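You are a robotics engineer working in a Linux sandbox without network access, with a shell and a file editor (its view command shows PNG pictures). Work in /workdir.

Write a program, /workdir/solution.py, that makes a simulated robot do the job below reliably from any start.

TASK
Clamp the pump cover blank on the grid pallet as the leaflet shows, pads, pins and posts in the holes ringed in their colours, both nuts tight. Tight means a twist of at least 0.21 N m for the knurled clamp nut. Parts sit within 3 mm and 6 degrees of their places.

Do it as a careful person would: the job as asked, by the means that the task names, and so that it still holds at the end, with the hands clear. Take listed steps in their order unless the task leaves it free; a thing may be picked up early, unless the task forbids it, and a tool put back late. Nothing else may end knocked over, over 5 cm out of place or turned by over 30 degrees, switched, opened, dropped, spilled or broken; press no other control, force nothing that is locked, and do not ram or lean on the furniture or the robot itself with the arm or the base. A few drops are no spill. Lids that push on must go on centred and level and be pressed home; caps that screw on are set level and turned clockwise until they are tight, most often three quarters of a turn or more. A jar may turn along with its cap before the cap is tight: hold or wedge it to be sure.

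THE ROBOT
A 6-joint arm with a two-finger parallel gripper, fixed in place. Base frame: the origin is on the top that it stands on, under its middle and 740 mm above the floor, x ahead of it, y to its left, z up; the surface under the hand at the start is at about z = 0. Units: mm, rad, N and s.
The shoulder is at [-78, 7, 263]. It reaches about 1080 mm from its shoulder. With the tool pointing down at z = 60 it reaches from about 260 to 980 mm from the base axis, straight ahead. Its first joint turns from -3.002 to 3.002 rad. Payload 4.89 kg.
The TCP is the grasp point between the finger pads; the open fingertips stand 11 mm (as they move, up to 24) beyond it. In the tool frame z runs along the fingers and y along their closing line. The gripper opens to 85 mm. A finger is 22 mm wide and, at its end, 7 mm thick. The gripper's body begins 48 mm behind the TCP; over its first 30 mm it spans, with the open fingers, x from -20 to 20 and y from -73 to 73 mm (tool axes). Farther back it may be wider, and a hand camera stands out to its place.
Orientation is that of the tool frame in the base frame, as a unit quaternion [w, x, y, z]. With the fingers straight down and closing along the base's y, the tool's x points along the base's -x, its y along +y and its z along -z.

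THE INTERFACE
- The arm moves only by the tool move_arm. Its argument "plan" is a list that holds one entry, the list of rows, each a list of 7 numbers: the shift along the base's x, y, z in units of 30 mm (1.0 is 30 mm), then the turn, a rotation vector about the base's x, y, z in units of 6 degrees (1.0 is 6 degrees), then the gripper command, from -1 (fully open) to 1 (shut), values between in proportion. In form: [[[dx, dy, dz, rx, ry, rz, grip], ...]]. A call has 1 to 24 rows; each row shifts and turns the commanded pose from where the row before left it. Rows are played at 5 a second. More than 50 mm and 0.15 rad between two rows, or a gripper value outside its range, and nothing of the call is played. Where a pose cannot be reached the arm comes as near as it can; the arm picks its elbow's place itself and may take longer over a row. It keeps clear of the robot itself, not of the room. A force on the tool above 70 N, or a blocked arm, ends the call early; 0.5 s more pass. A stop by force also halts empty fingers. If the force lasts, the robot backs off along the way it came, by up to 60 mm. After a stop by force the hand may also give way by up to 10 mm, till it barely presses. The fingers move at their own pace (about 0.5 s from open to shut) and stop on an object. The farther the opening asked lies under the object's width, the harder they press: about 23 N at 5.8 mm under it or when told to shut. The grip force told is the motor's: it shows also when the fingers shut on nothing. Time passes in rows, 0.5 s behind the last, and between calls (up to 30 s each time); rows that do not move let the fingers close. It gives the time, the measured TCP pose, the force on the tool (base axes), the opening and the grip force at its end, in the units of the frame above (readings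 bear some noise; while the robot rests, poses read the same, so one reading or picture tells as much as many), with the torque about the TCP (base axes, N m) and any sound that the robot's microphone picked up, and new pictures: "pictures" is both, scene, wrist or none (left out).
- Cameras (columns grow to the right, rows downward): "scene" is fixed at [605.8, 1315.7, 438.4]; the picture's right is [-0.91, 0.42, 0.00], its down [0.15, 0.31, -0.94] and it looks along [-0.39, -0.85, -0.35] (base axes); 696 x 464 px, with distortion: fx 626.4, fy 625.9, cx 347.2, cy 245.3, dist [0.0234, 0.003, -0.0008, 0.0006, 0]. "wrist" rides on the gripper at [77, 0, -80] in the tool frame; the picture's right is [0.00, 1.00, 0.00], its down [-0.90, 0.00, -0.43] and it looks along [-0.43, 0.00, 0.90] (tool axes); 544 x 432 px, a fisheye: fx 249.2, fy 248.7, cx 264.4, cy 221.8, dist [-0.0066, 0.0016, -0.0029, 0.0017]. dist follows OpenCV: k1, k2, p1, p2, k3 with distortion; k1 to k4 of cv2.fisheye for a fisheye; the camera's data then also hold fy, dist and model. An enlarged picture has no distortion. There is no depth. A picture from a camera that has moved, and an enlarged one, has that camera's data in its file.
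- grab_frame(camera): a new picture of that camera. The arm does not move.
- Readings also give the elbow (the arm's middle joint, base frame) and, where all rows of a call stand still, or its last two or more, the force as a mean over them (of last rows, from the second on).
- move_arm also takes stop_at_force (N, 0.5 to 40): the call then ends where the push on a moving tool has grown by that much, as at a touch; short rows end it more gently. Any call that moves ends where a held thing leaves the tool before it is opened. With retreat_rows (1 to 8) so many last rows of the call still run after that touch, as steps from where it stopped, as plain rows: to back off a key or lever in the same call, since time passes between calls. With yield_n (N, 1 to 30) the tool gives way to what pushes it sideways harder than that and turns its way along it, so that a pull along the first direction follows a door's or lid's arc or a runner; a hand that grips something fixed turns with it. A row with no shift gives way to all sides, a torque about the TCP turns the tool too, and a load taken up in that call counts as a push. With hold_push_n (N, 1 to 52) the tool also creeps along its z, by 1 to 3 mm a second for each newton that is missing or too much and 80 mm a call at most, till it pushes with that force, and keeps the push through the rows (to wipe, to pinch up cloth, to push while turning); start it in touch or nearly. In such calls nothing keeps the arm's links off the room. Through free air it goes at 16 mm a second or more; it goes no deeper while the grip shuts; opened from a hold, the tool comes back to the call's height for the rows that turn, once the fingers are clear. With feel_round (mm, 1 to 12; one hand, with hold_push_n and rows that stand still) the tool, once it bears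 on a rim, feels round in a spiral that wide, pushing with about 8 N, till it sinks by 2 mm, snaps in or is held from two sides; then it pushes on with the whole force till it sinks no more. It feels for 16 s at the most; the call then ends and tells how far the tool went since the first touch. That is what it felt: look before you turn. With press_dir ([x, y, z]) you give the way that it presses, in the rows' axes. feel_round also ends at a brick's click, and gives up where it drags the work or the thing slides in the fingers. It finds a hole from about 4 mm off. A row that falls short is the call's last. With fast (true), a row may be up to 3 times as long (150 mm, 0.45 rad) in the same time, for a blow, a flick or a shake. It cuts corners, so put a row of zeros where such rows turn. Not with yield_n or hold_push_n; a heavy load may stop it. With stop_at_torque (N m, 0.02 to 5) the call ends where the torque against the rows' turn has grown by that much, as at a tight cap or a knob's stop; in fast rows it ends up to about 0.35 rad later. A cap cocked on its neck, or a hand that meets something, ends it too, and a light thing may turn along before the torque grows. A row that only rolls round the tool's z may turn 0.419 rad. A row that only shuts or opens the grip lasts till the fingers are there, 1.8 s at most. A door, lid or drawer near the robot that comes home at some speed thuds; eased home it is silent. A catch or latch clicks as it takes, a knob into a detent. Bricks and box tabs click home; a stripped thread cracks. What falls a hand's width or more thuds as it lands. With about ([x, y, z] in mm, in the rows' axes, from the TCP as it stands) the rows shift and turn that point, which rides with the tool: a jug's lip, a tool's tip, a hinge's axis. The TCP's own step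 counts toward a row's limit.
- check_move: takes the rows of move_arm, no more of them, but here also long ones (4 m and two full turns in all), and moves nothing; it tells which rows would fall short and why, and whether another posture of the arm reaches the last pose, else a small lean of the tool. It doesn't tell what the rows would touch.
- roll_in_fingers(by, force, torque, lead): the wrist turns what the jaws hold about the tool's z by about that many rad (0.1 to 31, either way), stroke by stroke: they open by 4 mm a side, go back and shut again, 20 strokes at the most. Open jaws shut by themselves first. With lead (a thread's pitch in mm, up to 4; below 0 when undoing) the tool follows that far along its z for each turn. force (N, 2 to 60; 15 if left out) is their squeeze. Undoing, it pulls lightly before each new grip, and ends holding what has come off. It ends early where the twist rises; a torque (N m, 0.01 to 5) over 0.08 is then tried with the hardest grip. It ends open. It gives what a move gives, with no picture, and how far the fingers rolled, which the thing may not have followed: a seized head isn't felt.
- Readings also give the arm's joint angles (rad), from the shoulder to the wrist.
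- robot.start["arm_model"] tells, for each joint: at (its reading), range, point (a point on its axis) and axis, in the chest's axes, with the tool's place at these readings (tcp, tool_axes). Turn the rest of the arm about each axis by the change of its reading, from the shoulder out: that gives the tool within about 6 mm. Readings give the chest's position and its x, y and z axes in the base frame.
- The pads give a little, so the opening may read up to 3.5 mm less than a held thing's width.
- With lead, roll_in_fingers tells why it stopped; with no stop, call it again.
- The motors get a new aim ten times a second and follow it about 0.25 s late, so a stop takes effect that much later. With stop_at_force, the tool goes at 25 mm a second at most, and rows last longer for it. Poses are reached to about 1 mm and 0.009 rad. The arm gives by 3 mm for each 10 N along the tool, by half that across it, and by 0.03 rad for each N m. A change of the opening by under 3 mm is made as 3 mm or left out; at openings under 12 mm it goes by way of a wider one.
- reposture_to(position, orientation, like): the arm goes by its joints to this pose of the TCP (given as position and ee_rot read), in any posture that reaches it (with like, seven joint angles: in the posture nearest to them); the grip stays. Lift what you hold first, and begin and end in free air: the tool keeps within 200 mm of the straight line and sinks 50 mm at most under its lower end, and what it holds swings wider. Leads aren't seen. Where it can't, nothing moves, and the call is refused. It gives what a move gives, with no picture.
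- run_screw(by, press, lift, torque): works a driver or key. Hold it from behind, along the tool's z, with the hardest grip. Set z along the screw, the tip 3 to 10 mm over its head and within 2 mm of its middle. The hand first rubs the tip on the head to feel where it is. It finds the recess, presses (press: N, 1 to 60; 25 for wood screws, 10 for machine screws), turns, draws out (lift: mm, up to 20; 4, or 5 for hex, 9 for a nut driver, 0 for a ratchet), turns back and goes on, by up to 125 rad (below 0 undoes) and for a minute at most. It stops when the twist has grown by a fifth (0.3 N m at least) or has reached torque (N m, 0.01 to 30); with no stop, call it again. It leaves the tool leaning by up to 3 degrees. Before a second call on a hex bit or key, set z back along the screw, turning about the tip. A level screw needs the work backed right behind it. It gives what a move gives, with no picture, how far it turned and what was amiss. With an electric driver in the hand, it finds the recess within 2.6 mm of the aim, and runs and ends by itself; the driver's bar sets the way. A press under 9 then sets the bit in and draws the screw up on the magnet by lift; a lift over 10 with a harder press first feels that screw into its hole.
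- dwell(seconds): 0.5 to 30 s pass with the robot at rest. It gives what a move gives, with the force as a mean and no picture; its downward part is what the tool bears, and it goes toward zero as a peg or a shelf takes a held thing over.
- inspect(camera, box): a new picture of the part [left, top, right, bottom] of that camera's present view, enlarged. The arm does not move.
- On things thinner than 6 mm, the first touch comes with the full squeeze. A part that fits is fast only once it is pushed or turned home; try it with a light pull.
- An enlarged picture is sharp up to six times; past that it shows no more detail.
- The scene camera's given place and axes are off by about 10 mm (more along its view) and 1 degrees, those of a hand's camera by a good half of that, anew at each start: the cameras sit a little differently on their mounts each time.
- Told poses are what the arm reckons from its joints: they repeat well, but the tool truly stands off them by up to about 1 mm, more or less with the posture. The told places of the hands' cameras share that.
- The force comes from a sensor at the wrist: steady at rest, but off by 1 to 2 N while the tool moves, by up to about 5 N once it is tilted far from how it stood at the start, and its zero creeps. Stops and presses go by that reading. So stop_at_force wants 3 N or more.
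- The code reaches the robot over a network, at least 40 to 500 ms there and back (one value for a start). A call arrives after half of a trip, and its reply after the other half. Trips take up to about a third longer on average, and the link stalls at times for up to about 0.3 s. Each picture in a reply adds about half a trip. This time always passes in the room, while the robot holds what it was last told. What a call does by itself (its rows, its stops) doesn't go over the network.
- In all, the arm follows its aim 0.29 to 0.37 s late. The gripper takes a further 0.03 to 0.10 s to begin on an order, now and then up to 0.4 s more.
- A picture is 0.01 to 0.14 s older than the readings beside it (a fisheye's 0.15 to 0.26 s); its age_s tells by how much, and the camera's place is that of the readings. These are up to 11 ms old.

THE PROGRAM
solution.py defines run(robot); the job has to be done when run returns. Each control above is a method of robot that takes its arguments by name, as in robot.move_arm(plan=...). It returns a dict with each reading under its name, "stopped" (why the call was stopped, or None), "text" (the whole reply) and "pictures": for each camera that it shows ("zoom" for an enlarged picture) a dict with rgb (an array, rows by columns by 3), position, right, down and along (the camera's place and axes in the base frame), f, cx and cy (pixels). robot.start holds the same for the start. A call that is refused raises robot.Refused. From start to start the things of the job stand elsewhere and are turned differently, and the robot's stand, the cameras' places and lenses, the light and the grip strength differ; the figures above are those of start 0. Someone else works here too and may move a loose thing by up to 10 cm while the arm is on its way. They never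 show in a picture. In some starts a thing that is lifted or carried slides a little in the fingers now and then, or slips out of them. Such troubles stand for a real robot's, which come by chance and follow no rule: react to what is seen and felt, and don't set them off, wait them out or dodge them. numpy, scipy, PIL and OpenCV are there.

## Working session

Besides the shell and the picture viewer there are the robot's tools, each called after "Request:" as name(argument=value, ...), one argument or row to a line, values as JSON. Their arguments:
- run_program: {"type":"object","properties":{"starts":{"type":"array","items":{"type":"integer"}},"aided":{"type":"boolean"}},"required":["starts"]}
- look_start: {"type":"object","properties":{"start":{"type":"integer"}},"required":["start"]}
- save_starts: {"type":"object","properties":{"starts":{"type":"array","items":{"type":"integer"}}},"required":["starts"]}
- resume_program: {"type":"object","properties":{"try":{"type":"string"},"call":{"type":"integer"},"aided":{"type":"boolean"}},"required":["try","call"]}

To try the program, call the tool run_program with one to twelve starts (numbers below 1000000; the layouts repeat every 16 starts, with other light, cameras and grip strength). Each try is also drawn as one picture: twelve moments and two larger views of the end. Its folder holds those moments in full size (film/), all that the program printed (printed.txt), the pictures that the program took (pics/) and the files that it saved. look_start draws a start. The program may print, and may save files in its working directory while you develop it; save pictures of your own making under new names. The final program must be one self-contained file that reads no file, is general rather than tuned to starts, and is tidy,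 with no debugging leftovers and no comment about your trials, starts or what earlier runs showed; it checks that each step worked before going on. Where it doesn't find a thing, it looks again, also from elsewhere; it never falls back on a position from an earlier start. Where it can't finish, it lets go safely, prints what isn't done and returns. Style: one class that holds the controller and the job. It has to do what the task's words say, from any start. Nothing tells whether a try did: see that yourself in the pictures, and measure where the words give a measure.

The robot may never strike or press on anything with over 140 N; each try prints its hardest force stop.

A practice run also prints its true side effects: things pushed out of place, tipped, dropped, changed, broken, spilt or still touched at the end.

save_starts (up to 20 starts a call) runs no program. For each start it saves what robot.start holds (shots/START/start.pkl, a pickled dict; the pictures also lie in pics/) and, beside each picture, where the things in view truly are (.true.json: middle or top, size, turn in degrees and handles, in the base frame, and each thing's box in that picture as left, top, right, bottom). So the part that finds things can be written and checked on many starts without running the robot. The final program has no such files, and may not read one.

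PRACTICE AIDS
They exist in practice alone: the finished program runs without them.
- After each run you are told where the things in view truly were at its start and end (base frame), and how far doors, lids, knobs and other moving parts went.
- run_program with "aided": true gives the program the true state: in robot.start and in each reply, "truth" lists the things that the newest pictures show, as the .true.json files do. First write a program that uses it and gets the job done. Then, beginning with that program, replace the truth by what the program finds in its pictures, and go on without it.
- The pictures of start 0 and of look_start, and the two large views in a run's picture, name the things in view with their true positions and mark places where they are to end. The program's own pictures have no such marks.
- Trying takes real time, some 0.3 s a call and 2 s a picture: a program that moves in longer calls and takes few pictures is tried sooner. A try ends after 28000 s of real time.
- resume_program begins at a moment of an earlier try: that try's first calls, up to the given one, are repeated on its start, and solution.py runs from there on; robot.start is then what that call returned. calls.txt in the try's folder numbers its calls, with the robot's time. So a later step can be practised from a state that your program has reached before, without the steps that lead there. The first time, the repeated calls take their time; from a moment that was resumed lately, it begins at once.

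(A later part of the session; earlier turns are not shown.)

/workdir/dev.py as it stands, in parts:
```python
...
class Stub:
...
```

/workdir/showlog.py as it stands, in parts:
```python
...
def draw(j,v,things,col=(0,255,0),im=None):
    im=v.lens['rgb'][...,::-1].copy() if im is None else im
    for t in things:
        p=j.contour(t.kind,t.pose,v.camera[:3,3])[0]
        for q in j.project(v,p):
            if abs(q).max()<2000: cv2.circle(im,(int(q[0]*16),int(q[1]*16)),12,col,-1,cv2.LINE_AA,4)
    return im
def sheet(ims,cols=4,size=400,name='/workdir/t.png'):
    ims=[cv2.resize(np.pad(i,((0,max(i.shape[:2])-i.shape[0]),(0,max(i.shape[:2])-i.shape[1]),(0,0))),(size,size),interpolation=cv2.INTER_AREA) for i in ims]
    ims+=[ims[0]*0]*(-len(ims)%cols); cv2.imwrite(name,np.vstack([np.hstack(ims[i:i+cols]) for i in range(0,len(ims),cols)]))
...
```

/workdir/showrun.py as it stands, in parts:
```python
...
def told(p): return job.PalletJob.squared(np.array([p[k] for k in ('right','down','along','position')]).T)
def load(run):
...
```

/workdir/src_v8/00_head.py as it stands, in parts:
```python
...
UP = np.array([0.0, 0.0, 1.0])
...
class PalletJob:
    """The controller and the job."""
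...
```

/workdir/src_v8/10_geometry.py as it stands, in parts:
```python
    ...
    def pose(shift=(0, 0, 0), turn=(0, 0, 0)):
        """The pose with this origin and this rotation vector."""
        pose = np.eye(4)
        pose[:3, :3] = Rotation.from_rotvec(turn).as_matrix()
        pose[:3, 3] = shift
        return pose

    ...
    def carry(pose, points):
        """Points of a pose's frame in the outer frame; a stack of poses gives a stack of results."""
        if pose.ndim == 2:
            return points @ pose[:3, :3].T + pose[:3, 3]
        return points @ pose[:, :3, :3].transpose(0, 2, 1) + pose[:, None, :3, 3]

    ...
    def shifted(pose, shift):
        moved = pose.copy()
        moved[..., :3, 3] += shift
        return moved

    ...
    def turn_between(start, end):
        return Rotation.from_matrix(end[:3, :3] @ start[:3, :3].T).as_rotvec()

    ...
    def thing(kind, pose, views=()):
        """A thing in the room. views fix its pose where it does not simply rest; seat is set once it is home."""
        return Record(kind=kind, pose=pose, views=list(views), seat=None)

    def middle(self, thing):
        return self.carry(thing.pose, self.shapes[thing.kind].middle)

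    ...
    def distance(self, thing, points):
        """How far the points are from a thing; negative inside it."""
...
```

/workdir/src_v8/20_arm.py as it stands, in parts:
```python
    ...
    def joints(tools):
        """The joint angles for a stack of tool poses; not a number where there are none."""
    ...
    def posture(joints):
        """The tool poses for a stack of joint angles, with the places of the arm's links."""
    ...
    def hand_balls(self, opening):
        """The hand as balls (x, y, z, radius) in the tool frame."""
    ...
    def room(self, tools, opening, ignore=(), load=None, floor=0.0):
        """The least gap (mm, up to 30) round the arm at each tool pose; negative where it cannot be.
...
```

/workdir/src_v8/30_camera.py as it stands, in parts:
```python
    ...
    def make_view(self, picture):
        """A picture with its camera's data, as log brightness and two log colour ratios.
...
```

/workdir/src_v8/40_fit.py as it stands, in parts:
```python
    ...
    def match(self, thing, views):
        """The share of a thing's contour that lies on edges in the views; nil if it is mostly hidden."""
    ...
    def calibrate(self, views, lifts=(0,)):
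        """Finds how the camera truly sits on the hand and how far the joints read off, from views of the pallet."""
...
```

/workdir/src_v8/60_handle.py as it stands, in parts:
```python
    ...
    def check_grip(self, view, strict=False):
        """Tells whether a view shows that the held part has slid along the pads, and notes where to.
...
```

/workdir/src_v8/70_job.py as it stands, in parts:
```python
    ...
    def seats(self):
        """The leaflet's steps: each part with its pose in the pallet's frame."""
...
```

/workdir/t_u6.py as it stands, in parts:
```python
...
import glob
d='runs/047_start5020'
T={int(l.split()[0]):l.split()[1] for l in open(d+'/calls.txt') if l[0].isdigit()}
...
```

```bash
cd /workdir && cat > t_u7.py <<'EOF'
from showrun import *
d='runs/047_start5020'; ims=[]
for i in 258,266,275,281,294,302,311,346:
    im=cv2.imread(f'{d}/pics/{i:03d}_zoom.png'); cv2.putText(im,str(i),(5,25),0,0.8,(0,255,255),2); ims.append(im)
sheet(ims,cols=4,size=340)
# where the leaflet is in the film frames
import glob
F=sorted(glob.glob(d+'/film/*.png')); a=cv2.imread(F[0],0).astype(np.float32); print(a.shape)
h,w=a.shape; box=(slice(int(.27*h),int(.42*h)),slice(int(.08*w),int(.2*w)))
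for f in F:
    b=cv2.imread(f,0).astype(np.float32); s,r=cv2.phaseCorrelate(a[box],b[box]); print(f.split('/')[-1],np.round(s,2),round(r,2))
EOF
python3 t_u7.py; cat src/20_arm.py
```

```text
(400, 640)
00_0s.png [0. 0.] 1.0
01_29s.png [ 0.01 -0.07] 1.06
02_73s.png [ 0.02 -0.05] 1.06
03_118s.png [ 0.02 -0.05] 1.07
04_192s.png [-0.19 -0.12] 0.69
05_246s.png [ 0.02 -0.05] 1.06
06_344s.png [ 0.01 -0.04] 1.06
07_426s.png [-3.95 -0.92] 0.08
08_603s.png [-0.83 -0.37] 0.94
09_747s.png [-0.82 -0.37] 0.93
10_1061s.png [-0.84 -0.37] 0.94
11_1174s.png [-0.71 -0.19] 0.9
    # ------------------------------------------------------------------ the arm and its room

    @staticmethod
    def joints(tools):
        """The joint angles for a stack of tool poses; not a number where there are none."""
        x, y, z = (tools[:, :3, i] for i in range(3))
        wrist = tools[:, :3, 3] - HAND * z - SHOULDER
        with np.errstate(invalid="ignore", divide="ignore"):
            pan = np.arctan2(wrist[:, 1], wrist[:, 0]) - np.arcsin(SIDE_STEP / np.hypot(*wrist[:, :2].T))
            ahead = np.c_[np.cos(pan), np.sin(pan), 0 * pan]
            left = np.cross(UP, ahead)
            back = np.cross(left, z)
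            back /= np.linalg.norm(back, axis=1, keepdims=True)
            out, up = ((wrist + WRIST * back) * ahead).sum(1), (wrist + WRIST * back)[:, 2]
            elbow = np.arccos((out ** 2 + up ** 2 - UPPER_ARM ** 2 - FOREARM ** 2) / (2 * UPPER_ARM * FOREARM))
        lift = np.arctan2(out, up) - np.arctan2(FOREARM * np.sin(elbow), UPPER_ARM + FOREARM * np.cos(elbow))
        pitch = lift + elbow + np.arctan2(-back[:, 2], -(back * ahead).sum(1))
        swing = np.arccos((z * left).sum(1).clip(-1, 1))
        return np.c_[pan, lift, elbow, pitch, swing, np.arctan2(-(y * back).sum(1), (x * back).sum(1))]

    @staticmethod
    def posture(joints):
        """The tool poses for a stack of joint angles, with the places of the arm's links."""
        pan, lift, elbow, pitch, swing, roll = joints.T[:, :, None]
        ahead = np.hstack([np.cos(pan), np.sin(pan), 0 * pan])
        left = np.cross(UP, ahead)
        bend = SHOULDER + UPPER_ARM * (np.sin(lift) * ahead + np.cos(lift) * UP)
        forearm = bend + FOREARM * (np.sin(lift + elbow) * ahead + np.cos(lift + elbow) * UP)
        back = -np.cos(pitch - lift - elbow) * ahead - np.sin(pitch - lift - elbow) * UP
        wrist = forearm + SIDE_STEP * left - WRIST * back
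        z = np.cos(swing) * left + np.sin(swing) * np.cross(back, left)
        x = np.cos(roll) * back + np.sin(roll) * np.cross(z, back)
        tools = np.tile(np.eye(4), (len(joints), 1, 1))
        tools[:, :3] = np.stack([x, np.cross(z, x), z, wrist + HAND * z], axis=2)
        links = [wrist, wrist + 0.5 * WRIST * back, wrist + WRIST * back, forearm + 0.5 * SIDE_STEP * left]
        links += [forearm + share * (bend - forearm) for share in (0, 0.2, 0.4)]
        return Record(tools=tools, links=np.stack(links, axis=1), left=left, bend=bend)

    @staticmethod
    def fingertip(opening):
        """How far the fingertips stand beyond the TCP at this opening."""
        return 11 + 57.15 * (np.sqrt(1 - (opening / 114.3 - 0.094) ** 2) - 0.76)

    def hand_balls(self, opening):
        """The hand as balls (x, y, z, radius) in the tool frame."""
        tip, half = self.fingertip(opening), opening / 2
        balls = [(0, 0, z, 42) for z in (-115, -150, -190)]
        balls += [(0, 0, -70, 24), (-42, 0, -86, 22), (-42, 0, -105, 22)]
        balls += [(84, 0, -88, 27), (86, 0, -104, 23), (55, 0, -115, 19)]
        for side in -1, 1:
            balls += [(x, side * (half + 3.5), tip - z, 3.7) for x in (-8, -3, 3, 8) for z in (3.2, 9, 15)]
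            balls += [(x, side * (half + 7), tip - z, 7.5) for x in (-4, 4) for z in (23, 33)]
            balls += [(x, side * (half + 14), tip - z, 14.5) for x in (-6, 6) for z in (50, 66)]
            balls += [(0, side * 28, -78, 21)]
            knuckle = np.array([53 + 0.1 * opening, -63 - 0.28 * opening])
            balls += [(0, side * y, z, 13) for y, z in np.linspace(knuckle, (half + 18, tip - 54), 4)[:3]]
        return np.array(balls)

    def room(self, tools, opening, ignore=(), load=None, floor=0.0):
        """The least gap (mm, up to 30) round the arm at each tool pose; negative where it cannot be.

        load holds points of a carried part in the tool frame.
        """
        joints = self.joints(tools)
        valid = ((joints > JOINTS_LOW) & (joints < JOINTS_HIGH)).all(1)
        room = np.full(len(tools), -100.0)
        if not valid.any():
            return room
        arm, balls = self.posture(joints[valid]), self.hand_balls(opening)
        if load is not None:
            balls = np.vstack([balls, np.c_[load, np.full(len(load), 2.0)]])
        centres = np.concatenate([self.carry(tools[valid], balls[:, :3]), arm.links], axis=1)
        radii = np.r_[balls[:, 3], np.full(arm.links.shape[1], 60.0)]
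        heights = centres[..., 2] - radii - floor
        gaps = np.minimum(30.0, np.where(radii < 5, 4 * heights, heights) - 4)
        for thing in self.things:
            if not any(thing is other for other in (self.held, *ignore)):
                shape = self.shapes[thing.kind]
                middle = self.carry(thing.pose, shape.middle)
                near = np.linalg.norm(centres - middle, axis=2) < shape.size + radii + shape.berth + 30
                gap = self.distance(thing, centres[near]) - radii[np.nonzero(near)[1]] - shape.berth
                gaps[near] = np.minimum(gaps[near], gap)
        for start, end in ((SHOULDER + 0 * arm.left, SHOULDER + 160 * arm.left),
                           (SHOULDER + 138 * arm.left, arm.bend + 138 * arm.left)):
            link, offsets = (end - start)[:, None], centres[:, :len(balls) + 1] - start[:, None]
            share = ((offsets * link).sum(2) / (link ** 2).sum(2)).clip(0, 1)
            gap = np.linalg.norm(offsets - share[..., None] * link, axis=2) - radii[:len(balls) + 1] - 75
            gaps[:, :len(balls) + 1] = np.minimum(gaps[:, :len(balls) + 1], gap)
        room[valid] = gaps.min(1)
        return room

    def room_along(self, starts, shifts, opening, ignore=(), load=None):
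        """The least room on straight moves that begin at a stack of tool poses."""
        steps = int(np.linalg.norm(shifts, axis=-1).max() / 15) + 2
        room = np.full(len(starts), 30.0)
        for share in np.linspace(0, 1, steps):
            free = room > -5
            moved = self.shifted(starts, share * shifts)[free]
            room[free] = np.minimum(room[free], self.room(moved, opening, ignore, load))
        return room

    def load_points(self, kind, pose):
        """A sparse set of points on the rims and faces of a part in that pose."""
        points = np.vstack([self.shapes[kind].corners * (share, share, 1) for share in (1, 0.7, 0.4, 0.1)])
        return self.carry(pose, points[np.unique((points / 9).round(), axis=0, return_index=True)[1]])

    def effort(self, tools, start=None):
        """How far the joints have to turn to get to each tool pose."""
        start = self.joints((self.tool if start is None else start)[None])
        return np.nan_to_num(abs(self.joints(tools) - start) @ [2, 1, 1, 1, 1, 0.5], nan=20)

    # ------------------------------------------------------------------ moving

    def true_pose(self, reckoned):
        """Where the tool truly is when the arm reckons it at this pose."""
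        joints = self.joints(reckoned[None])
        return reckoned if np.isnan(joints).any() else self.posture(joints + self.joint_errors).tools[0]

    def note(self, reading):
        """Takes over a reading of the robot."""
        w, x, y, z = reading["ee_rot"]
        self.reading = reading
        self.measured = self.pose(reading["position"], Rotation.from_quat([x, y, z, w]).as_rotvec())
        self.put_tool(self.true_pose(self.measured))
        return reading

    def put_tool(self, pose):
        self.tool = pose
        if self.held:
            self.held.pose = pose @ self.held.grip

    def arrived(self, goal):
        """Whether the tool is at the goal. A reading is noisier than a move, so one that agrees is passed over."""
        miss = np.linalg.norm((self.tool - goal)[:3, 3]) + 100 * np.linalg.norm(self.turn_between(self.tool, goal))
        if miss < 2.5:
            self.put_tool(goal)
        return miss < 9

    def row(self, shift=(0, 0, 0), turn=(0, 0, 0)):
        grip = 1 - 2 * self.opening / FULL_OPENING
        return [float(value) for value in (*np.divide(shift, 30), *np.degrees(turn) / 6, grip)]

    def rows(self, poses, step):
        """The rows that lead from where the tool is through the poses, in steps of at most step mm."""
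        rows = []
        for start, end in zip([self.tool, *poses], poses):
            shift, turn = end[:3, 3] - start[:3, 3], self.turn_between(start, end)
            count = int(max(np.linalg.norm(shift) / step, np.linalg.norm(turn) / 0.14)) + 1
            rows += [self.row(shift / count, turn / count)] * count
        return rows

    def play(self, rows, **options):
        """Plays rows and tells whether a stop ended them early."""
        for first in range(0, len(rows), 24):
            if self.note(self.robot.move_arm(plan=[rows[first:first + 24]], **options))["stopped"]:
                return True
        return False

    def move(self, *poses, step=45.0):
        """Goes through the poses in free air and checks that the tool has arrived."""
        if self.play(self.rows(poses, step) + [self.row()]) or not self.arrived(poses[-1]):
            raise RuntimeError(f"a move ended early: {self.reading['stopped'] or 'out of reach'}")

    def touch(self, goal, force):
        """Goes slowly toward a pose and tells whether the tool met something on the way."""
        return self.play(self.rows([goal], 3.0), stop_at_force=force) or not self.arrived(goal)

    def set_opening(self, opening):
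        self.opening = float(min(opening, FULL_OPENING))
        self.play([self.row()] * 5)

    def accepted(self, poses):
        """Asks the robot whether it can go through the poses without meeting itself."""
        poses = [poses[i] for i in np.unique(np.linspace(0, len(poses) - 1, 24).round().astype(int))]
        rows = [self.row(end[:3, 3] - start[:3, 3], self.turn_between(start, end))
                for start, end in zip([self.tool, *poses], poses)]
        return "would fall short" not in self.robot.check_move(plan=[rows])["text"]

    def sweep(self, start, end, count=1):
        """At least count tool poses on the way from start to end, with all joints turning evenly."""
        first, last = self.joints(np.array([start, end]))
        if np.isnan(first + last).any():
            return None
        count = max(count, np.linalg.norm(end[:3, 3] - start[:3, 3]) / 25, abs(last - first).max() / 0.1)
        return self.posture(np.linspace(first, last, int(count) + 2)[1:]).tools

    @staticmethod
    def cheapest_way(costs, start, end):
        """The cells of a grid of costs that make the cheapest way from start to end; None if there is none."""
        steps = np.array([step for step in product((-1, 0, 1), repeat=2) if any(step)])
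        lengths = np.linalg.norm(steps, axis=1)[:, None, None]
        left = np.full(costs.shape, np.inf)
        left[end] = 0
        for _ in range(2 * sum(costs.shape)):
            padded = np.pad(left, 1, constant_values=np.inf)
            onward = np.array([np.roll(padded, -step, (0, 1))[1:-1, 1:-1] for step in steps]) + lengths * costs
            left = np.minimum(left, onward.min(0))
        way, best = [start], steps[onward.argmin(0)]
        while way[-1] != end and left[start] < np.inf:
            way.append(tuple(way[-1] + best[way[-1]]))
        return np.array(way) if way[-1] == end else None

    def ground_way(self, start, end):
        """Level points for the held part from start to end, round other things rather than over them."""
        cell, margin = 14.0, 12
        corner = np.minimum(start, end)[:2] - margin * cell
        first, last = (tuple(((point[:2] - corner) / cell).round().astype(int)) for point in (start, end))
        spots = corner + cell * np.moveaxis(np.indices(np.maximum(first, last) + margin), 0, 2)
        costs = 1 + (330 - np.linalg.norm(spots - SHOULDER[:2], axis=2)).clip(0) / 20
        for height in 10, 80:
            gaps = self.gaps(np.insert(spots, 2, height, axis=2), self.held) - self.shapes[self.held.kind].size
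            costs += 2 - 2 * np.tanh(gaps / 16)
        cells = self.cheapest_way(costs, first, last)
        inner = gaussian_filter1d(corner + cell * cells, 1.5, axis=0, mode="nearest")[1:-1]
        return np.vstack([start[:2], inner, end[:2]])

    def low_route(self, goal, then=()):
        """A free way to the goal on which the held part stays low, or None. then is to follow it."""
        part, ends = self.held, np.array([self.tool, goal])
        load = self.load_points(part.kind, part.grip)
        middle = self.carry(part.grip, self.shapes[part.kind].middle[None])
        ground = self.ground_way(*self.carry(ends, middle)[:, 0]) @ [1, 1j]
        tools = self.sweep(self.tool, goal, len(ground) - 2)
        if tools is None:
            return None
        tools = np.vstack([ends[:1], tools])
        ground = np.interp(np.linspace(0, 1, len(tools)), np.linspace(0, 1, len(ground)), ground)
        tools[:, :2, 3] += np.c_[ground.real, ground.imag] - self.carry(tools, middle)[:, 0, :2]
        heights = CARRY + np.arange(-2, 18) * 8.0
        lifts = heights - self.carry(tools, load)[..., 2].min(1, keepdims=True)
        grid = self.shifted(np.repeat(tools[:, None], len(heights), axis=1), lifts[..., None] * UP)
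        room = self.room(grid.reshape(-1, 4, 4), self.reading["width"], load=load).reshape(lifts.shape)
        first, last = ((index, abs(lifts[index]).argmin()) for index in (0, len(tools) - 1))
        onward = 2.0 * np.arange(len(tools))[:, None] - 1
        least = np.minimum(room[first] + onward, room[last] + onward[::-1]).clip(max=5)
        cramp = np.maximum(14 - room, CARRY - heights).clip(0)
        cells = self.cheapest_way(np.where(room > least, 1 + heights / 40 + cramp ** 2 / 4, np.inf), first, last)
        if cells is None or min(room[first], room[last]) < -10 or max(abs(lifts[first]), abs(lifts[last])) > 8:
            return None
        way = [*grid[tuple(cells[1:-1].T)], goal]
        return way if self.accepted(way + list(then)) else None

    def detours(self, goal):
        """Pairs of poses that may lead to the goal, the plainest first: higher up, further back, more upright."""
        def away(end, lift, slant, righting):
            turn = self.pose(end[:3, 3], righting * np.cross(UP, end[:3, 2]))
            return self.shifted(turn @ self.shifted(end, -end[:3, 3]), lift * (UP - slant * (UP + end[:3, 2])))

        lifts = sorted(product((0, 60, 130, 220, 320), repeat=2), key=sum)
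        for righting, (first, last), slant in product((0, 0.5), lifts, (0, 1, 2)):
            yield away(self.tool, first, slant, righting), away(goal, last, slant, righting)

    def route(self, goal, then=()):
        """A free way to the goal, or None: back off, cross over, come in. then is to follow it."""
        load = self.held and self.load_points(self.held.kind, self.held.grip)
        opening = self.reading["width"]
        ends = self.room(np.array([self.tool, goal]), opening, load=load)
        least = min(ends[0] - 1, 5), 10, np.clip(ends[1] - 1, 0, 5)
        asked = 0
        for out, over in self.detours(goal):
            legs = [self.sweep(self.tool, out), self.sweep(out, over), self.sweep(over, goal)]
            if all(leg is not None and self.room(leg, opening, load=load, floor=floor).min() > gap
                   for leg, floor, gap in zip(legs, (0, FLOOR, 0), least)):
                way = list(np.vstack(legs))
                if self.accepted(way + list(then)):
                    return way
                asked += 1
                if asked == 2:
                    break
        return None

    def travel(self, goals, then=lambda index: ()):
        """Goes to the first of the goals that has a free way to it, and gives its index."""
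        for index, goal in enumerate(goals[:24]):
            way = (self.held and self.low_route(goal, then(index))) or self.route(goal, then(index))
            if way:
                self.move(*way)
                return index
        raise RuntimeError("no free way leads there")
```

View /workdir/t.png

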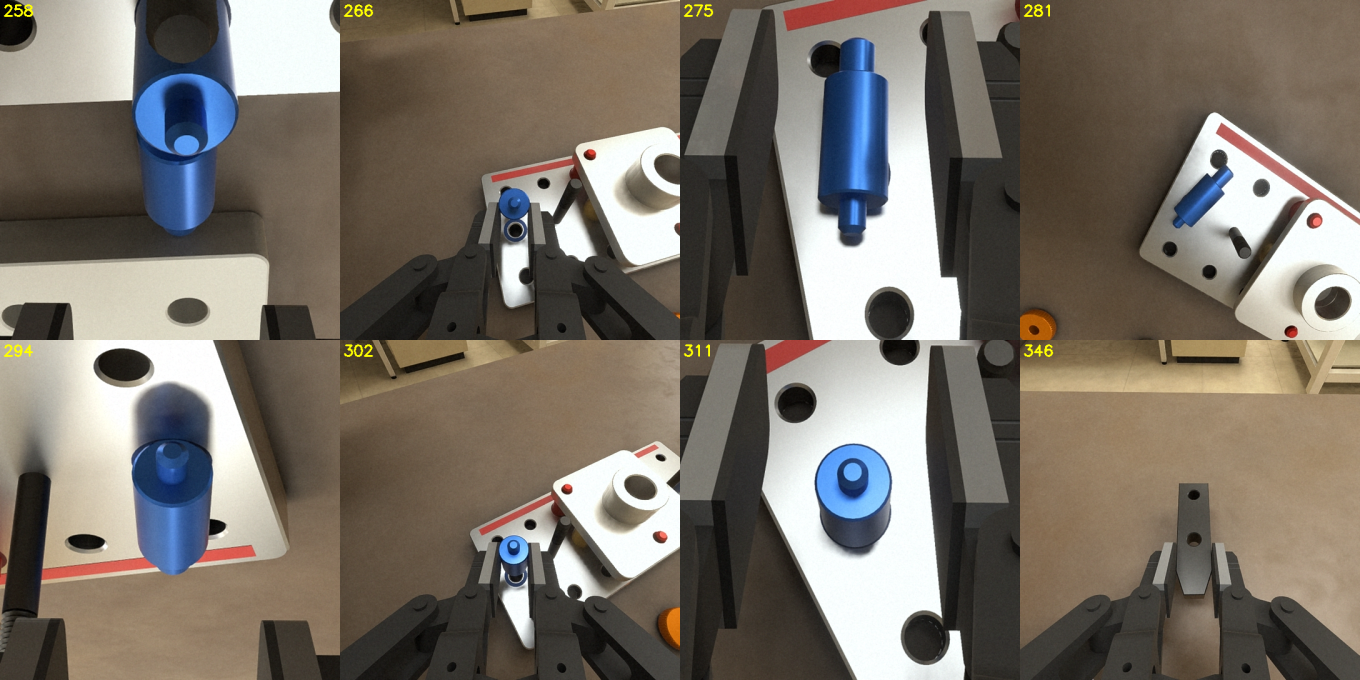

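```bash
cd /workdir && grep -n -A8 '"leaflet"' src/10_geometry.py | head -40; cat > t_u8.py <<'EOF'
from showrun import *
import glob
d='runs/047_start5020'
j=job.PalletJob(Stub(0))
lf=thing(dict(name='pallet leaflet',yaw=180,centre=[375,-520,133])); j.things=[lf]
sh=j.shapes['leaflet']; print('berth',sh.berth)
def gaps(tool,op=30):
    arm=j.posture(j.joints(tool[None])); b=j.hand_balls(op)
    h=(j.distance(lf,j.carry(tool,b[:,:3]))-b[:,3]); l=j.distance(lf,arm.links[0])-60
    return round(h.min()),b[h.argmin()].round().tolist(),l.round().astype(int).tolist(),arm.links[0][l.argmin()].round().tolist()
for f in sorted(glob.glob(d+'/pics/*_zoom.json'),key=lambda f:int(f.split('/')[-1].split('_')[0])):
    pic=json.load(open(f)); i=int(f.split('/')[-1].split('_')[0])
    if 180<i<350:
        tool=told(pic)@np.linalg.inv(j.camera_mount); g=gaps(tool)
        if min(g[0],min(g[2]))<75:
            print(i,'lean',round(np.degrees(np.arccos(-tool[2,2]))),g)
            if i==294:
                for a in 35,70: print('  in',a,gaps(tool@j.pose(a*UP)))
                for r in 20,40,60: print('  up',r,gaps(j.shifted(tool@j.pose(70*UP),r*UP)))
EOF
python3 t_u8.py; sed -n 255,285p runs/047_start5020/calls.txt | tr '\n' ';'
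```

```text
98:            "leaflet": shape([self.prism(wedge, -210, 210), wall], berth=6),
99-            "pallet": shape([block((-124.5, 124.5), (-57.5, 51.5), (0.5, DECK), 5)]
100-                            + [cylinder(4, DECK, STUD_TOP, x) for x in STUDS], deck, face=DECK),
101-            "holder": shape([block((-85, 85), (-45, 45), (0, 17), 5)],
102-                            [ring(5.2, 17, x, y) for x in (-63, -21, 21, 63) for y in (-23, 23)], face=17),
103-            "pad": shape([cylinder(9.9, 12.6, 31.9), cylinder(4.9, 1, 12.6)], face=31.9),
104-            "pin": shape([cylinder(7.95, 12.6, 29.9), cylinder(4.8, 1, 12.6), cylinder(3.95, 29.9, 46.5)],
105-                         face=29.9),
106-            "post": shape([cylinder(8.95, 12.5, 43.9), cylinder(4.85, 1, 12.5), cylinder(3.5, 43.9, 50.5)],
berth 6
266 lean 54 (68, [0.0, 0.0, -190.0, 42.0], [27, 72, 117, 111, 117, 179, 243], [240.0, -435.0, 214.0])
275 lean 62 (61, [0.0, 0.0, -190.0, 42.0], [15, 57, 98, 93, 103, 168, 234], [235.0, -454.0, 225.0])
294 lean 35 (59, [84.0, 0.0, -88.0, 27.0], [87, 137, 186, 179, 181, 249, 313], [244.0, -411.0, 299.0])
  in 35 (63, [84.0, 0.0, -88.0, 27.0], [92, 141, 190, 182, 182, 246, 311], [249.0, -391.0, 270.0])
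  in 70 (68, [84.0, 0.0, -88.0, 27.0], [96, 145, 195, 185, 183, 242, 302], [254.0, -371.0, 242.0])
  up 20 (77, [84.0, 0.0, -88.0, 27.0], [105, 155, 204, 194, 191, 254, 317], [254.0, -371.0, 262.0])
  up 40 (86, [84.0, 0.0, -88.0, 27.0], [114, 164, 213, 204, 200, 266, 332], [254.0, -371.0, 282.0])
  up 60 (95, [84.0, 0.0, -88.0, 27.0], [123, 173, 222, 213, 209, 278, 344], [254.0, -371.0, 302.0])
302 lean 54 (89, [0.0, 0.0, -190.0, 42.0], [52, 98, 144, 149, 172, 229, 288], [190.0, -411.0, 223.0])
311 lean 57 (99, [0.0, 0.0, -190.0, 42.0], [60, 105, 150, 157, 181, 242, 295], [184.0, -417.0, 254.0])
316 lean 0 (55, [6.0, 29.0, -26.0, 14.0], [122, 161, 202, 230, 270, 324, 365], [109.0, -403.0, 340.0])
337 lean 55 (49, [0.0, 0.0, -190.0, 42.0], [17, 63, 108, 99, 94, 158, 222], [268.0, -442.0, 207.0])
255 521.9 s move_arm;256 523.5 s move_arm;257 523.6 s inspect;258 525.2 s move_arm;259 528.9 s move_arm;260 530.8 s move_arm;261 532.3 s move_arm;262 532.5 s check_move;263 538.0 s move_arm;264 540.5 s move_arm;265 540.5 s inspect;266 542.1 s move_arm;267 543.9 s move_arm;268 545.0 s move_arm;269 553.8 s move_arm;270 555.7 s move_arm;271 557.2 s move_arm;272 558.5 s move_arm;273 558.5 s inspect;274 561.5 s move_arm;275 561.5 s check_move;276 566.0 s move_arm;277 567.7 s move_arm;278 567.8 s inspect;279 569.2 s move_arm;280 573.1 s move_arm;281 575.0 s move_arm;282 576.1 s move_arm;283 576.4 s check_move;284 581.9 s move_arm;285 584.0 s move_arm;
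```

```bash
cd /workdir && cat > t_u9.py <<'EOF'
from showrun import *
import glob
d='runs/047_start5020'
j=job.PalletJob(Stub(0)); M=j.camera_mount
def V(i,w=85):
    pic=json.load(open(f'{d}/pics/{i:03d}_zoom.json')); pic['rgb']=cv2.imread(f'{d}/pics/{i:03d}_zoom.png')[...,::-1].copy()
    j.mounts=[M]*3000; j.measured=told(pic)@np.linalg.inv(M); j.reading=dict(width=w); return j.make_view(pic)
idx=sorted(int(f.split('/')[-1].split('_')[0]) for f in glob.glob(d+'/pics/*_zoom.json'))
j.pallet=thing(dict(name='grid pallet',yaw=180,centre=[400,-222,42])); lf=thing(dict(name='pallet leaflet',yaw=180,centre=[375,-520,133])); j.things+=[j.pallet,lf]
views=[V(i) for i in idx[:12]]; j.calibrate(views,lifts=range(-20,21,4)); j.calibrate(views); print(j.pallet.pose[:3,3].round(1))
ims=[]
for i in 266,302:
    j.held=None; v=V(i,18); seat=[s for k,s in j.seats() if k=='post'][1]
    p=j.thing('post',j.shifted(j.pallet.pose@seat,30*UP)); p.grip=np.linalg.inv(j.tool)@p.pose; p.width=18; j.held=p; j.things=j.things[:3]+[p]; P0=p.pose
    ims.append(draw(j,v,[p])[260:420,200:360])
    for k in range(3):
        s=j.check_grip(v); goal=j.shifted(P0,-30*UP)@np.linalg.inv(p.grip)
        print(i,k,s,'turn',np.degrees(np.linalg.norm(j.turn_between(P0,p.pose))).round(1),'shift',(j.middle(p)-j.carry(P0,j.shapes['post'].middle)).round(1),'m',round(j.match(p,[v]),2),'lean',np.degrees(np.arccos(-goal[2,2])).round(),'room',j.room(np.array([goal,j.shifted(goal,15*UP)]),26).round(1))
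        ims.append(draw(j,v,[p])[260:420,200:360])
sheet(ims,cols=4,size=320)
EOF
python3 t_u9.py
```

```text
[ 4.001e+02 -2.247e+02 -3.000e-01]
266 0 False turn 0.0 shift [0. 0. 0.] m 0.44 lean 54.0 room [ 1.8 10.2]
266 1 False turn 0.0 shift [0. 0. 0.] m 0.44 lean 54.0 room [ 1.8 10.2]
266 2 False turn 0.0 shift [0. 0. 0.] m 0.44 lean 54.0 room [ 1.8 10.2]
302 0 False turn 0.0 shift [ 0.  0. -0.] m 0.58 lean 54.0 room [10.2 10.3]
302 1 False turn 0.0 shift [ 0.  0. -0.] m 0.58 lean 54.0 room [10.2 10.3]
302 2 False turn 0.0 shift [ 0.  0. -0.] m 0.58 lean 54.0 room [10.2 10.3]
```

View /workdir/t.png

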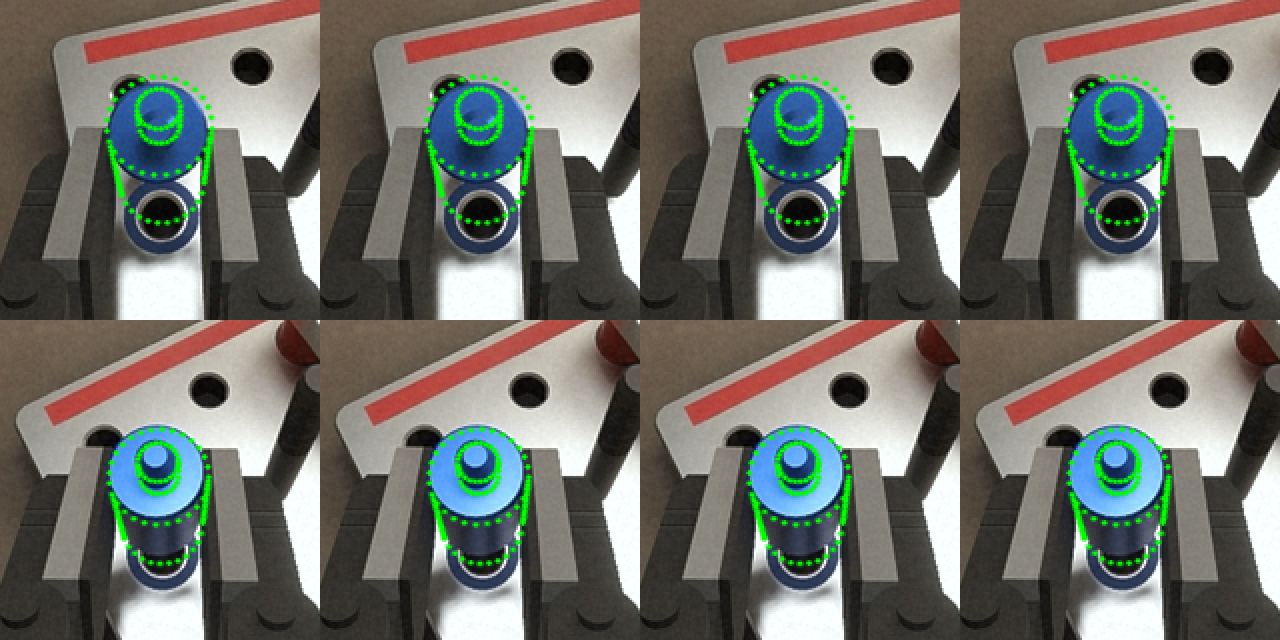

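```bash
cd /workdir && cat > solution.py <<'EOF'
import numpy as np
from scipy.spatial.transform import Rotation
def run(robot):
    s=robot.start; w,x,y,z=s['ee_rot']; R=Rotation.from_quat([x,y,z,w]).as_matrix()
    print(s['time'],s['position'],'lean',np.degrees(np.arccos(-R[2,2])).round(1),'F',s['contact_force'],s['stopped'])
    r=robot.grab_frame(camera='scene')
    print([(t['name'],t['centre'],t.get('tilt'),t['yaw']) for t in r['truth'] if t['name'] in ('heel post','pallet leaflet')])
EOF
```

```text
(no output)
```

Request:
resume_program(
  try="047_start5020",
  call=266,
  aided=true,
)

```text
start 5020: the program ran to its end; ended at 542 s after 1 calls; force stops 0; side effects: gp heel0 is still touched; picture: runs/048_start5020/film.png
truly, at the start (base frame, mm): rest pad middle [486.0, -101.0, 16.0], turned -134.0 degrees; rest pad middle [532.0, -309.0, 16.0], turned 58.0 degrees; rest pad middle [710.0, -367.0, 16.0], turned 18.0 degrees; locating pin middle [568.0, -380.0, 24.0], turned -115.0 degrees; locating pin middle [613.0, -118.0, 24.0], turned 163.0 degrees; heel post middle [549.0, -228.0, 13.0], turned -42.0 degrees; heel post middle [665.0, -384.0, 26.0], turned 13.0 degrees; pump cover blank middle [195.0, -220.0, 17.0], turned -169.0 degrees; clamp arm middle [101.0, -401.0, 8.0], turned 178.0 degrees; thick washer middle [321.0, -354.0, 5.0], turned 134.0 degrees; clamp arm middle [75.0, -239.0, 8.0], turned 167.0 degrees; thick washer middle [470.0, -354.0, 5.0], turned -118.0 degrees; knurled clamp nut middle [228.0, -380.0, 7.0], turned 169.0 degrees; knurled clamp nut middle [390.0, -324.0, 7.0], turned 147.0 degrees; pallet leaflet middle [375.0, -520.0, 133.0], turned 180.0 degrees; grid pallet middle [400.0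, -222.0, 42.0], turned 180.0 degrees
truly, at the end (base frame, mm): rest pad middle [435.0, -190.0, 22.0], turned -104.0 degrees; rest pad middle [435.0, -260.0, 22.0], turned 58.0 degrees; rest pad middle [365.0, -225.0, 22.0], turned -57.0 degrees; locating pin middle [400.0, -260.0, 30.0], turned -130.0 degrees; locating pin middle [365.0, -190.0, 30.0], turned -166.0 degrees; heel post middle [296.0, -223.0, 53.0], turned 49.0 degrees; heel post middle [505.0, -225.0, 32.0], turned 14.0 degrees; pump cover blank middle [399.0, -225.0, 55.0], turned 180.0 degrees; thick washer middle [321.0, -354.0, 5.0], turned 134.0 degrees; clamp arm middle [75.0, -239.0, 8.0], turned 167.0 degrees; thick washer middle [470.0, -354.0, 5.0], turned -118.0 degrees; knurled clamp nut middle [228.0, -380.0, 7.0], turned 169.0 degrees; knurled clamp nut middle [390.0, -324.0, 7.0], turned 147.0 degrees; grid pallet middle [400.0, -222.0, 42.0], turned 180.0 degrees; pallet leaflet middle [374.0, -524.0, 133.0], turned -179.0 degrees; pin holder middle [660.0, -250.0, 9.0], turned 180.0 degrees
542.1 [286.2, -239.6, 72.9] lean 54.6 F [-1.1, -0.7, 5.8] None
[('heel post', [296.0, -223.0, 53.0], 2, 49.0), ('heel post', [505.0, -225.0, 32.0], 0, 14.0), ('pallet leaflet', [374.0, -524.0, 133.0], 0, -179.0)]
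```

Request:
resume_program(
  try="047_start5020",
  call=269,
  aided=true,
)

```text
start 5020: the program ran to its end; ended at 554 s after 1 calls; force stops 0; side effects: gp heel0 is still touched; picture: runs/049_start5020/film.png
truly, at the start (base frame, mm): rest pad middle [486.0, -101.0, 16.0], turned -134.0 degrees; rest pad middle [532.0, -309.0, 16.0], turned 58.0 degrees; rest pad middle [710.0, -367.0, 16.0], turned 18.0 degrees; locating pin middle [568.0, -380.0, 24.0], turned -115.0 degrees; locating pin middle [613.0, -118.0, 24.0], turned 163.0 degrees; heel post middle [549.0, -228.0, 13.0], turned -42.0 degrees; heel post middle [665.0, -384.0, 26.0], turned 13.0 degrees; pump cover blank middle [195.0, -220.0, 17.0], turned -169.0 degrees; clamp arm middle [101.0, -401.0, 8.0], turned 178.0 degrees; thick washer middle [321.0, -354.0, 5.0], turned 134.0 degrees; clamp arm middle [75.0, -239.0, 8.0], turned 167.0 degrees; thick washer middle [470.0, -354.0, 5.0], turned -118.0 degrees; knurled clamp nut middle [228.0, -380.0, 7.0], turned 169.0 degrees; knurled clamp nut middle [390.0, -324.0, 7.0], turned 147.0 degrees; pallet leaflet middle [375.0, -520.0, 133.0], turned 180.0 degrees; grid pallet middle [400.0, -222.0, 42.0], turned 180.0 degrees
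truly, at the end (base frame, mm): rest pad middle [435.0, -190.0, 22.0], turned -104.0 degrees; rest pad middle [435.0, -260.0, 22.0], turned 58.0 degrees; rest pad middle [365.0, -225.0, 22.0], turned -57.0 degrees; locating pin middle [400.0, -260.0, 30.0], turned -130.0 degrees; locating pin middle [365.0, -190.0, 30.0], turned -166.0 degrees; heel post middle [295.0, -225.0, 32.0], turned 49.0 degrees; heel post middle [505.0, -225.0, 32.0], turned 14.0 degrees; pump cover blank middle [399.0, -225.0, 55.0], turned 180.0 degrees; thick washer middle [321.0, -354.0, 5.0], turned 134.0 degrees; clamp arm middle [75.0, -239.0, 8.0], turned 167.0 degrees; thick washer middle [470.0, -354.0, 5.0], turned -118.0 degrees; knurled clamp nut middle [228.0, -380.0, 7.0], turned 169.0 degrees; knurled clamp nut middle [390.0, -324.0, 7.0], turned 147.0 degrees; grid pallet middle [400.0, -222.0, 42.0], turned 180.0 degrees; pallet leaflet middle [374.0, -524.0, 133.0], turned -179.0 degrees; pin holder middle [660.0, -250.0, 9.0], turned 180.0 degrees
553.8 [285.3, -241.5, 50.5] lean 56.8 F [-0.4, -1.2, 7.3] stopped in row 5: it sank and bears again, or is held from two sides; the commanded pose is now the measured one
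[('heel post', [295.0, -225.0, 32.0], 1, 49.0), ('heel post', [505.0, -225.0, 32.0], 0, 14.0), ('pallet leaflet', [374.0, -524.0, 133.0], 0, -179.0)]
```

Request:
resume_program(
  try="047_start5020",
  call=273,
  aided=true,
)

```text
start 5020: the program ran to its end; ended at 559 s after 1 calls; force stops 0; side effects: none; picture: runs/050_start5020/film.png
truly, at the start (base frame, mm): rest pad middle [486.0, -101.0, 16.0], turned -134.0 degrees; rest pad middle [532.0, -309.0, 16.0], turned 58.0 degrees; rest pad middle [710.0, -367.0, 16.0], turned 18.0 degrees; locating pin middle [568.0, -380.0, 24.0], turned -115.0 degrees; locating pin middle [613.0, -118.0, 24.0], turned 163.0 degrees; heel post middle [549.0, -228.0, 13.0], turned -42.0 degrees; heel post middle [665.0, -384.0, 26.0], turned 13.0 degrees; pump cover blank middle [195.0, -220.0, 17.0], turned -169.0 degrees; clamp arm middle [101.0, -401.0, 8.0], turned 178.0 degrees; thick washer middle [321.0, -354.0, 5.0], turned 134.0 degrees; clamp arm middle [75.0, -239.0, 8.0], turned 167.0 degrees; thick washer middle [470.0, -354.0, 5.0], turned -118.0 degrees; knurled clamp nut middle [228.0, -380.0, 7.0], turned 169.0 degrees; knurled clamp nut middle [390.0, -324.0, 7.0], turned 147.0 degrees; pallet leaflet middle [375.0, -520.0, 133.0], turned 180.0 degrees; grid pallet middle [400.0, -222.0, 42.0], turned 180.0 degrees
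truly, at the end (base frame, mm): rest pad middle [435.0, -190.0, 22.0], turned -104.0 degrees; rest pad middle [435.0, -260.0, 22.0], turned 58.0 degrees; rest pad middle [365.0, -225.0, 22.0], turned -57.0 degrees; locating pin middle [400.0, -260.0, 30.0], turned -130.0 degrees; locating pin middle [365.0, -190.0, 30.0], turned -166.0 degrees; heel post middle [295.0, -225.0, 32.0], turned 49.0 degrees; heel post middle [505.0, -225.0, 32.0], turned 14.0 degrees; pump cover blank middle [399.0, -225.0, 55.0], turned 180.0 degrees; clamp arm middle [101.0, -401.0, 8.0], turned 178.0 degrees; thick washer middle [321.0, -354.0, 5.0], turned 134.0 degrees; clamp arm middle [75.0, -239.0, 8.0], turned 167.0 degrees; thick washer middle [470.0, -354.0, 5.0], turned -118.0 degrees; knurled clamp nut middle [228.0, -380.0, 7.0], turned 169.0 degrees; knurled clamp nut middle [390.0, -324.0, 7.0], turned 147.0 degrees; grid pallet middle [400.0, -222.0, 42.0], turned 180.0 degrees; pallet leaflet middle [374.0, -524.0, 133.0], turned -179.0 degrees
558.5 [285.5, -241.5, 121.1] lean 56.7 F [-1.0, -0.7, 5.8] None
[('heel post', [295.0, -225.0, 32.0], 0, 49.0), ('heel post', [505.0, -225.0, 32.0], 0, 14.0), ('pallet leaflet', [374.0, -524.0, 133.0], 0, -179.0)]
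```

Request:
resume_program(
  try="047_start5020",
  call=262,
  aided=true,
)

```text
start 5020: the program ran to its end; ended at 533 s after 1 calls; force stops 0; side effects: gp heel0 is still touched; picture: runs/051_start5020/film.png
truly, at the start (base frame, mm): rest pad middle [486.0, -101.0, 16.0], turned -134.0 degrees; rest pad middle [532.0, -309.0, 16.0], turned 58.0 degrees; rest pad middle [710.0, -367.0, 16.0], turned 18.0 degrees; locating pin middle [568.0, -380.0, 24.0], turned -115.0 degrees; locating pin middle [613.0, -118.0, 24.0], turned 163.0 degrees; heel post middle [549.0, -228.0, 13.0], turned -42.0 degrees; heel post middle [665.0, -384.0, 26.0], turned 13.0 degrees; pump cover blank middle [195.0, -220.0, 17.0], turned -169.0 degrees; clamp arm middle [101.0, -401.0, 8.0], turned 178.0 degrees; thick washer middle [321.0, -354.0, 5.0], turned 134.0 degrees; clamp arm middle [75.0, -239.0, 8.0], turned 167.0 degrees; thick washer middle [470.0, -354.0, 5.0], turned -118.0 degrees; knurled clamp nut middle [228.0, -380.0, 7.0], turned 169.0 degrees; knurled clamp nut middle [390.0, -324.0, 7.0], turned 147.0 degrees; pallet leaflet middle [375.0, -520.0, 133.0], turned 180.0 degrees; grid pallet middle [400.0, -222.0, 42.0], turned 180.0 degrees
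truly, at the end (base frame, mm): rest pad middle [435.0, -190.0, 22.0], turned -104.0 degrees; rest pad middle [435.0, -260.0, 22.0], turned 58.0 degrees; rest pad middle [365.0, -225.0, 22.0], turned -57.0 degrees; locating pin middle [400.0, -260.0, 30.0], turned -130.0 degrees; locating pin middle [365.0, -190.0, 30.0], turned -166.0 degrees; heel post middle [297.0, -217.0, 57.0], turned 165.0 degrees; heel post middle [505.0, -225.0, 32.0], turned 14.0 degrees; pump cover blank middle [399.0, -225.0, 55.0], turned 180.0 degrees; clamp arm middle [101.0, -401.0, 8.0], turned 178.0 degrees; thick washer middle [321.0, -354.0, 5.0], turned 134.0 degrees; clamp arm middle [75.0, -239.0, 8.0], turned 167.0 degrees; thick washer middle [470.0, -354.0, 5.0], turned -118.0 degrees; knurled clamp nut middle [228.0, -380.0, 7.0], turned 169.0 degrees; knurled clamp nut middle [390.0, -324.0, 7.0], turned 147.0 degrees; grid pallet middle [400.0, -222.0, 42.0], turned 180.0 degrees; pallet leaflet middle [374.0, -524.0, 133.0], turned -179.0 degrees
532.5 [291.5, -235.3, 75.6] lean 35.8 F [-0.8, -0.3, 4.0] None
[('heel post', [297.0, -217.0, 57.0], 90, 165.0), ('heel post', [505.0, -225.0, 32.0], 0, 14.0), ('pallet leaflet', [374.0, -524.0, 133.0], 0, -179.0)]
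```

```bash
cd /workdir && python3 - <<'EOF'
import glob
d='runs/047_start5020'
idx=sorted(int(f.split('/')[-1].split('_')[0]) for f in glob.glob(d+'/pics/*_zoom.json'))
L=[l.split() for l in open(d+'/calls.txt') if l[0].isdigit()]
ins=[int(l[0]) for l in L if l[3]=='inspect']; m=dict(zip(idx,ins)); print(len(idx),len(ins),{k:m[k] for k in (258,266,275,294,302,311)})
print([(l[0],l[1],l[3][:5]) for l in L if m[258]<=int(l[0])<=m[275]])
EOF
```

```text
79 79 {258: 223, 266: 231, 275: 239, 294: 257, 302: 265, 311: 273}
[('223', '449.4', 'inspe'), ('224', '451.0', 'move_'), ('225', '454.9', 'move_'), ('226', '456.8', 'move_'), ('227', '457.8', 'move_'), ('228', '458.1', 'check'), ('229', '463.6', 'move_'), ('230', '465.9', 'move_'), ('231', '465.9', 'inspe'), ('232', '468.6', 'move_'), ('233', '470.1', 'move_'), ('234', '471.3', 'move_'), ('235', '478.8', 'move_'), ('236', '480.6', 'move_'), ('237', '482.1', 'move_'), ('238', '483.4', 'move_'), ('239', '483.5', 'inspe')]
```

Request:
resume_program(
  try="047_start5020",
  call=232,
  aided=true,
)

```text
start 5020: the program ran to its end; ended at 469 s after 1 calls; force stops 0; side effects: gp heel0 is still touched; picture: runs/052_start5020/film.png
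truly, at the start (base frame, mm): rest pad middle [486.0, -101.0, 16.0], turned -134.0 degrees; rest pad middle [532.0, -309.0, 16.0], turned 58.0 degrees; rest pad middle [710.0, -367.0, 16.0], turned 18.0 degrees; locating pin middle [568.0, -380.0, 24.0], turned -115.0 degrees; locating pin middle [613.0, -118.0, 24.0], turned 163.0 degrees; heel post middle [549.0, -228.0, 13.0], turned -42.0 degrees; heel post middle [665.0, -384.0, 26.0], turned 13.0 degrees; pump cover blank middle [195.0, -220.0, 17.0], turned -169.0 degrees; clamp arm middle [101.0, -401.0, 8.0], turned 178.0 degrees; thick washer middle [321.0, -354.0, 5.0], turned 134.0 degrees; clamp arm middle [75.0, -239.0, 8.0], turned 167.0 degrees; thick washer middle [470.0, -354.0, 5.0], turned -118.0 degrees; knurled clamp nut middle [228.0, -380.0, 7.0], turned 169.0 degrees; knurled clamp nut middle [390.0, -324.0, 7.0], turned 147.0 degrees; pallet leaflet middle [375.0, -520.0, 133.0], turned 180.0 degrees; grid pallet middle [400.0, -222.0, 42.0], turned 180.0 degrees
truly, at the end (base frame, mm): rest pad middle [435.0, -190.0, 22.0], turned -104.0 degrees; rest pad middle [435.0, -260.0, 22.0], turned 58.0 degrees; rest pad middle [365.0, -225.0, 22.0], turned -57.0 degrees; locating pin middle [400.0, -260.0, 30.0], turned -130.0 degrees; locating pin middle [365.0, -190.0, 30.0], turned -166.0 degrees; heel post middle [296.0, -218.0, 49.0], turned -113.0 degrees; heel post middle [505.0, -225.0, 32.0], turned 14.0 degrees; pump cover blank middle [399.0, -225.0, 55.0], turned 180.0 degrees; thick washer middle [321.0, -354.0, 5.0], turned 134.0 degrees; clamp arm middle [75.0, -239.0, 8.0], turned 167.0 degrees; thick washer middle [470.0, -354.0, 5.0], turned -118.0 degrees; knurled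 clamp nut middle [228.0, -380.0, 7.0], turned 169.0 degrees; knurled clamp nut middle [390.0, -324.0, 7.0], turned 147.0 degrees; grid pallet middle [400.0, -222.0, 42.0], turned 180.0 degrees; pallet leaflet middle [375.0, -520.0, 133.0], turned 180.0 degrees; pin holder middle [660.0, -250.0, 9.0], turned 180.0 degrees
468.6 [289.4, -243.0, 65.1] lean 54.4 F [-1.0, -0.6, 5.8] None
[('heel post', [296.0, -218.0, 49.0], 19, -113.0), ('heel post', [505.0, -225.0, 32.0], 0, 14.0), ('pallet leaflet', [375.0, -520.0, 133.0], 0, 180.0)]
```

Request:
resume_program(
  try="047_start5020",
  call=235,
  aided=true,
)

```text
start 5020: the program ran to its end; ended at 479 s after 1 calls; force stops 0; side effects: gp pallet is still touched; gp heel0 is still touched; picture: runs/053_start5020/film.png
truly, at the start (base frame, mm): rest pad middle [486.0, -101.0, 16.0], turned -134.0 degrees; rest pad middle [532.0, -309.0, 16.0], turned 58.0 degrees; rest pad middle [710.0, -367.0, 16.0], turned 18.0 degrees; locating pin middle [568.0, -380.0, 24.0], turned -115.0 degrees; locating pin middle [613.0, -118.0, 24.0], turned 163.0 degrees; heel post middle [549.0, -228.0, 13.0], turned -42.0 degrees; heel post middle [665.0, -384.0, 26.0], turned 13.0 degrees; pump cover blank middle [195.0, -220.0, 17.0], turned -169.0 degrees; clamp arm middle [101.0, -401.0, 8.0], turned 178.0 degrees; thick washer middle [321.0, -354.0, 5.0], turned 134.0 degrees; clamp arm middle [75.0, -239.0, 8.0], turned 167.0 degrees; thick washer middle [470.0, -354.0, 5.0], turned -118.0 degrees; knurled clamp nut middle [228.0, -380.0, 7.0], turned 169.0 degrees; knurled clamp nut middle [390.0, -324.0, 7.0], turned 147.0 degrees; pallet leaflet middle [375.0, -520.0, 133.0], turned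 180.0 degrees; grid pallet middle [400.0, -222.0, 42.0], turned 180.0 degrees
truly, at the end (base frame, mm): rest pad middle [435.0, -190.0, 22.0], turned -104.0 degrees; rest pad middle [435.0, -260.0, 22.0], turned 58.0 degrees; rest pad middle [365.0, -225.0, 22.0], turned -57.0 degrees; locating pin middle [400.0, -260.0, 30.0], turned -130.0 degrees; locating pin middle [365.0, -190.0, 30.0], turned -166.0 degrees; heel post middle [297.0, -215.0, 34.0], turned -128.0 degrees; heel post middle [505.0, -225.0, 32.0], turned 14.0 degrees; pump cover blank middle [399.0, -225.0, 55.0], turned 180.0 degrees; thick washer middle [321.0, -354.0, 5.0], turned 134.0 degrees; clamp arm middle [75.0, -239.0, 8.0], turned 167.0 degrees; thick washer middle [470.0, -354.0, 5.0], turned -118.0 degrees; knurled clamp nut middle [228.0, -380.0, 7.0], turned 169.0 degrees; knurled clamp nut middle [390.0, -324.0, 7.0], turned 147.0 degrees; grid pallet middle [400.0, -222.0, 42.0], turned 180.0 degrees; pallet leaflet middle [374.0, -524.0, 133.0], turned -179.0 degrees; pin holder middle [660.0, -250.0, 9.0], turned 180.0 degrees
478.8 [289.0, -247.3, 39.0] lean 61.6 F [0.1, -0.7, 8.6] stopped in row 5: it sank and bears again, or is held from two sides; the commanded pose is now the measured one
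[('heel post', [297.0, -215.0, 34.0], 66, -128.0), ('heel post', [505.0, -225.0, 32.0], 0, 14.0), ('pallet leaflet', [374.0, -524.0, 133.0], 0, -179.0)]
```

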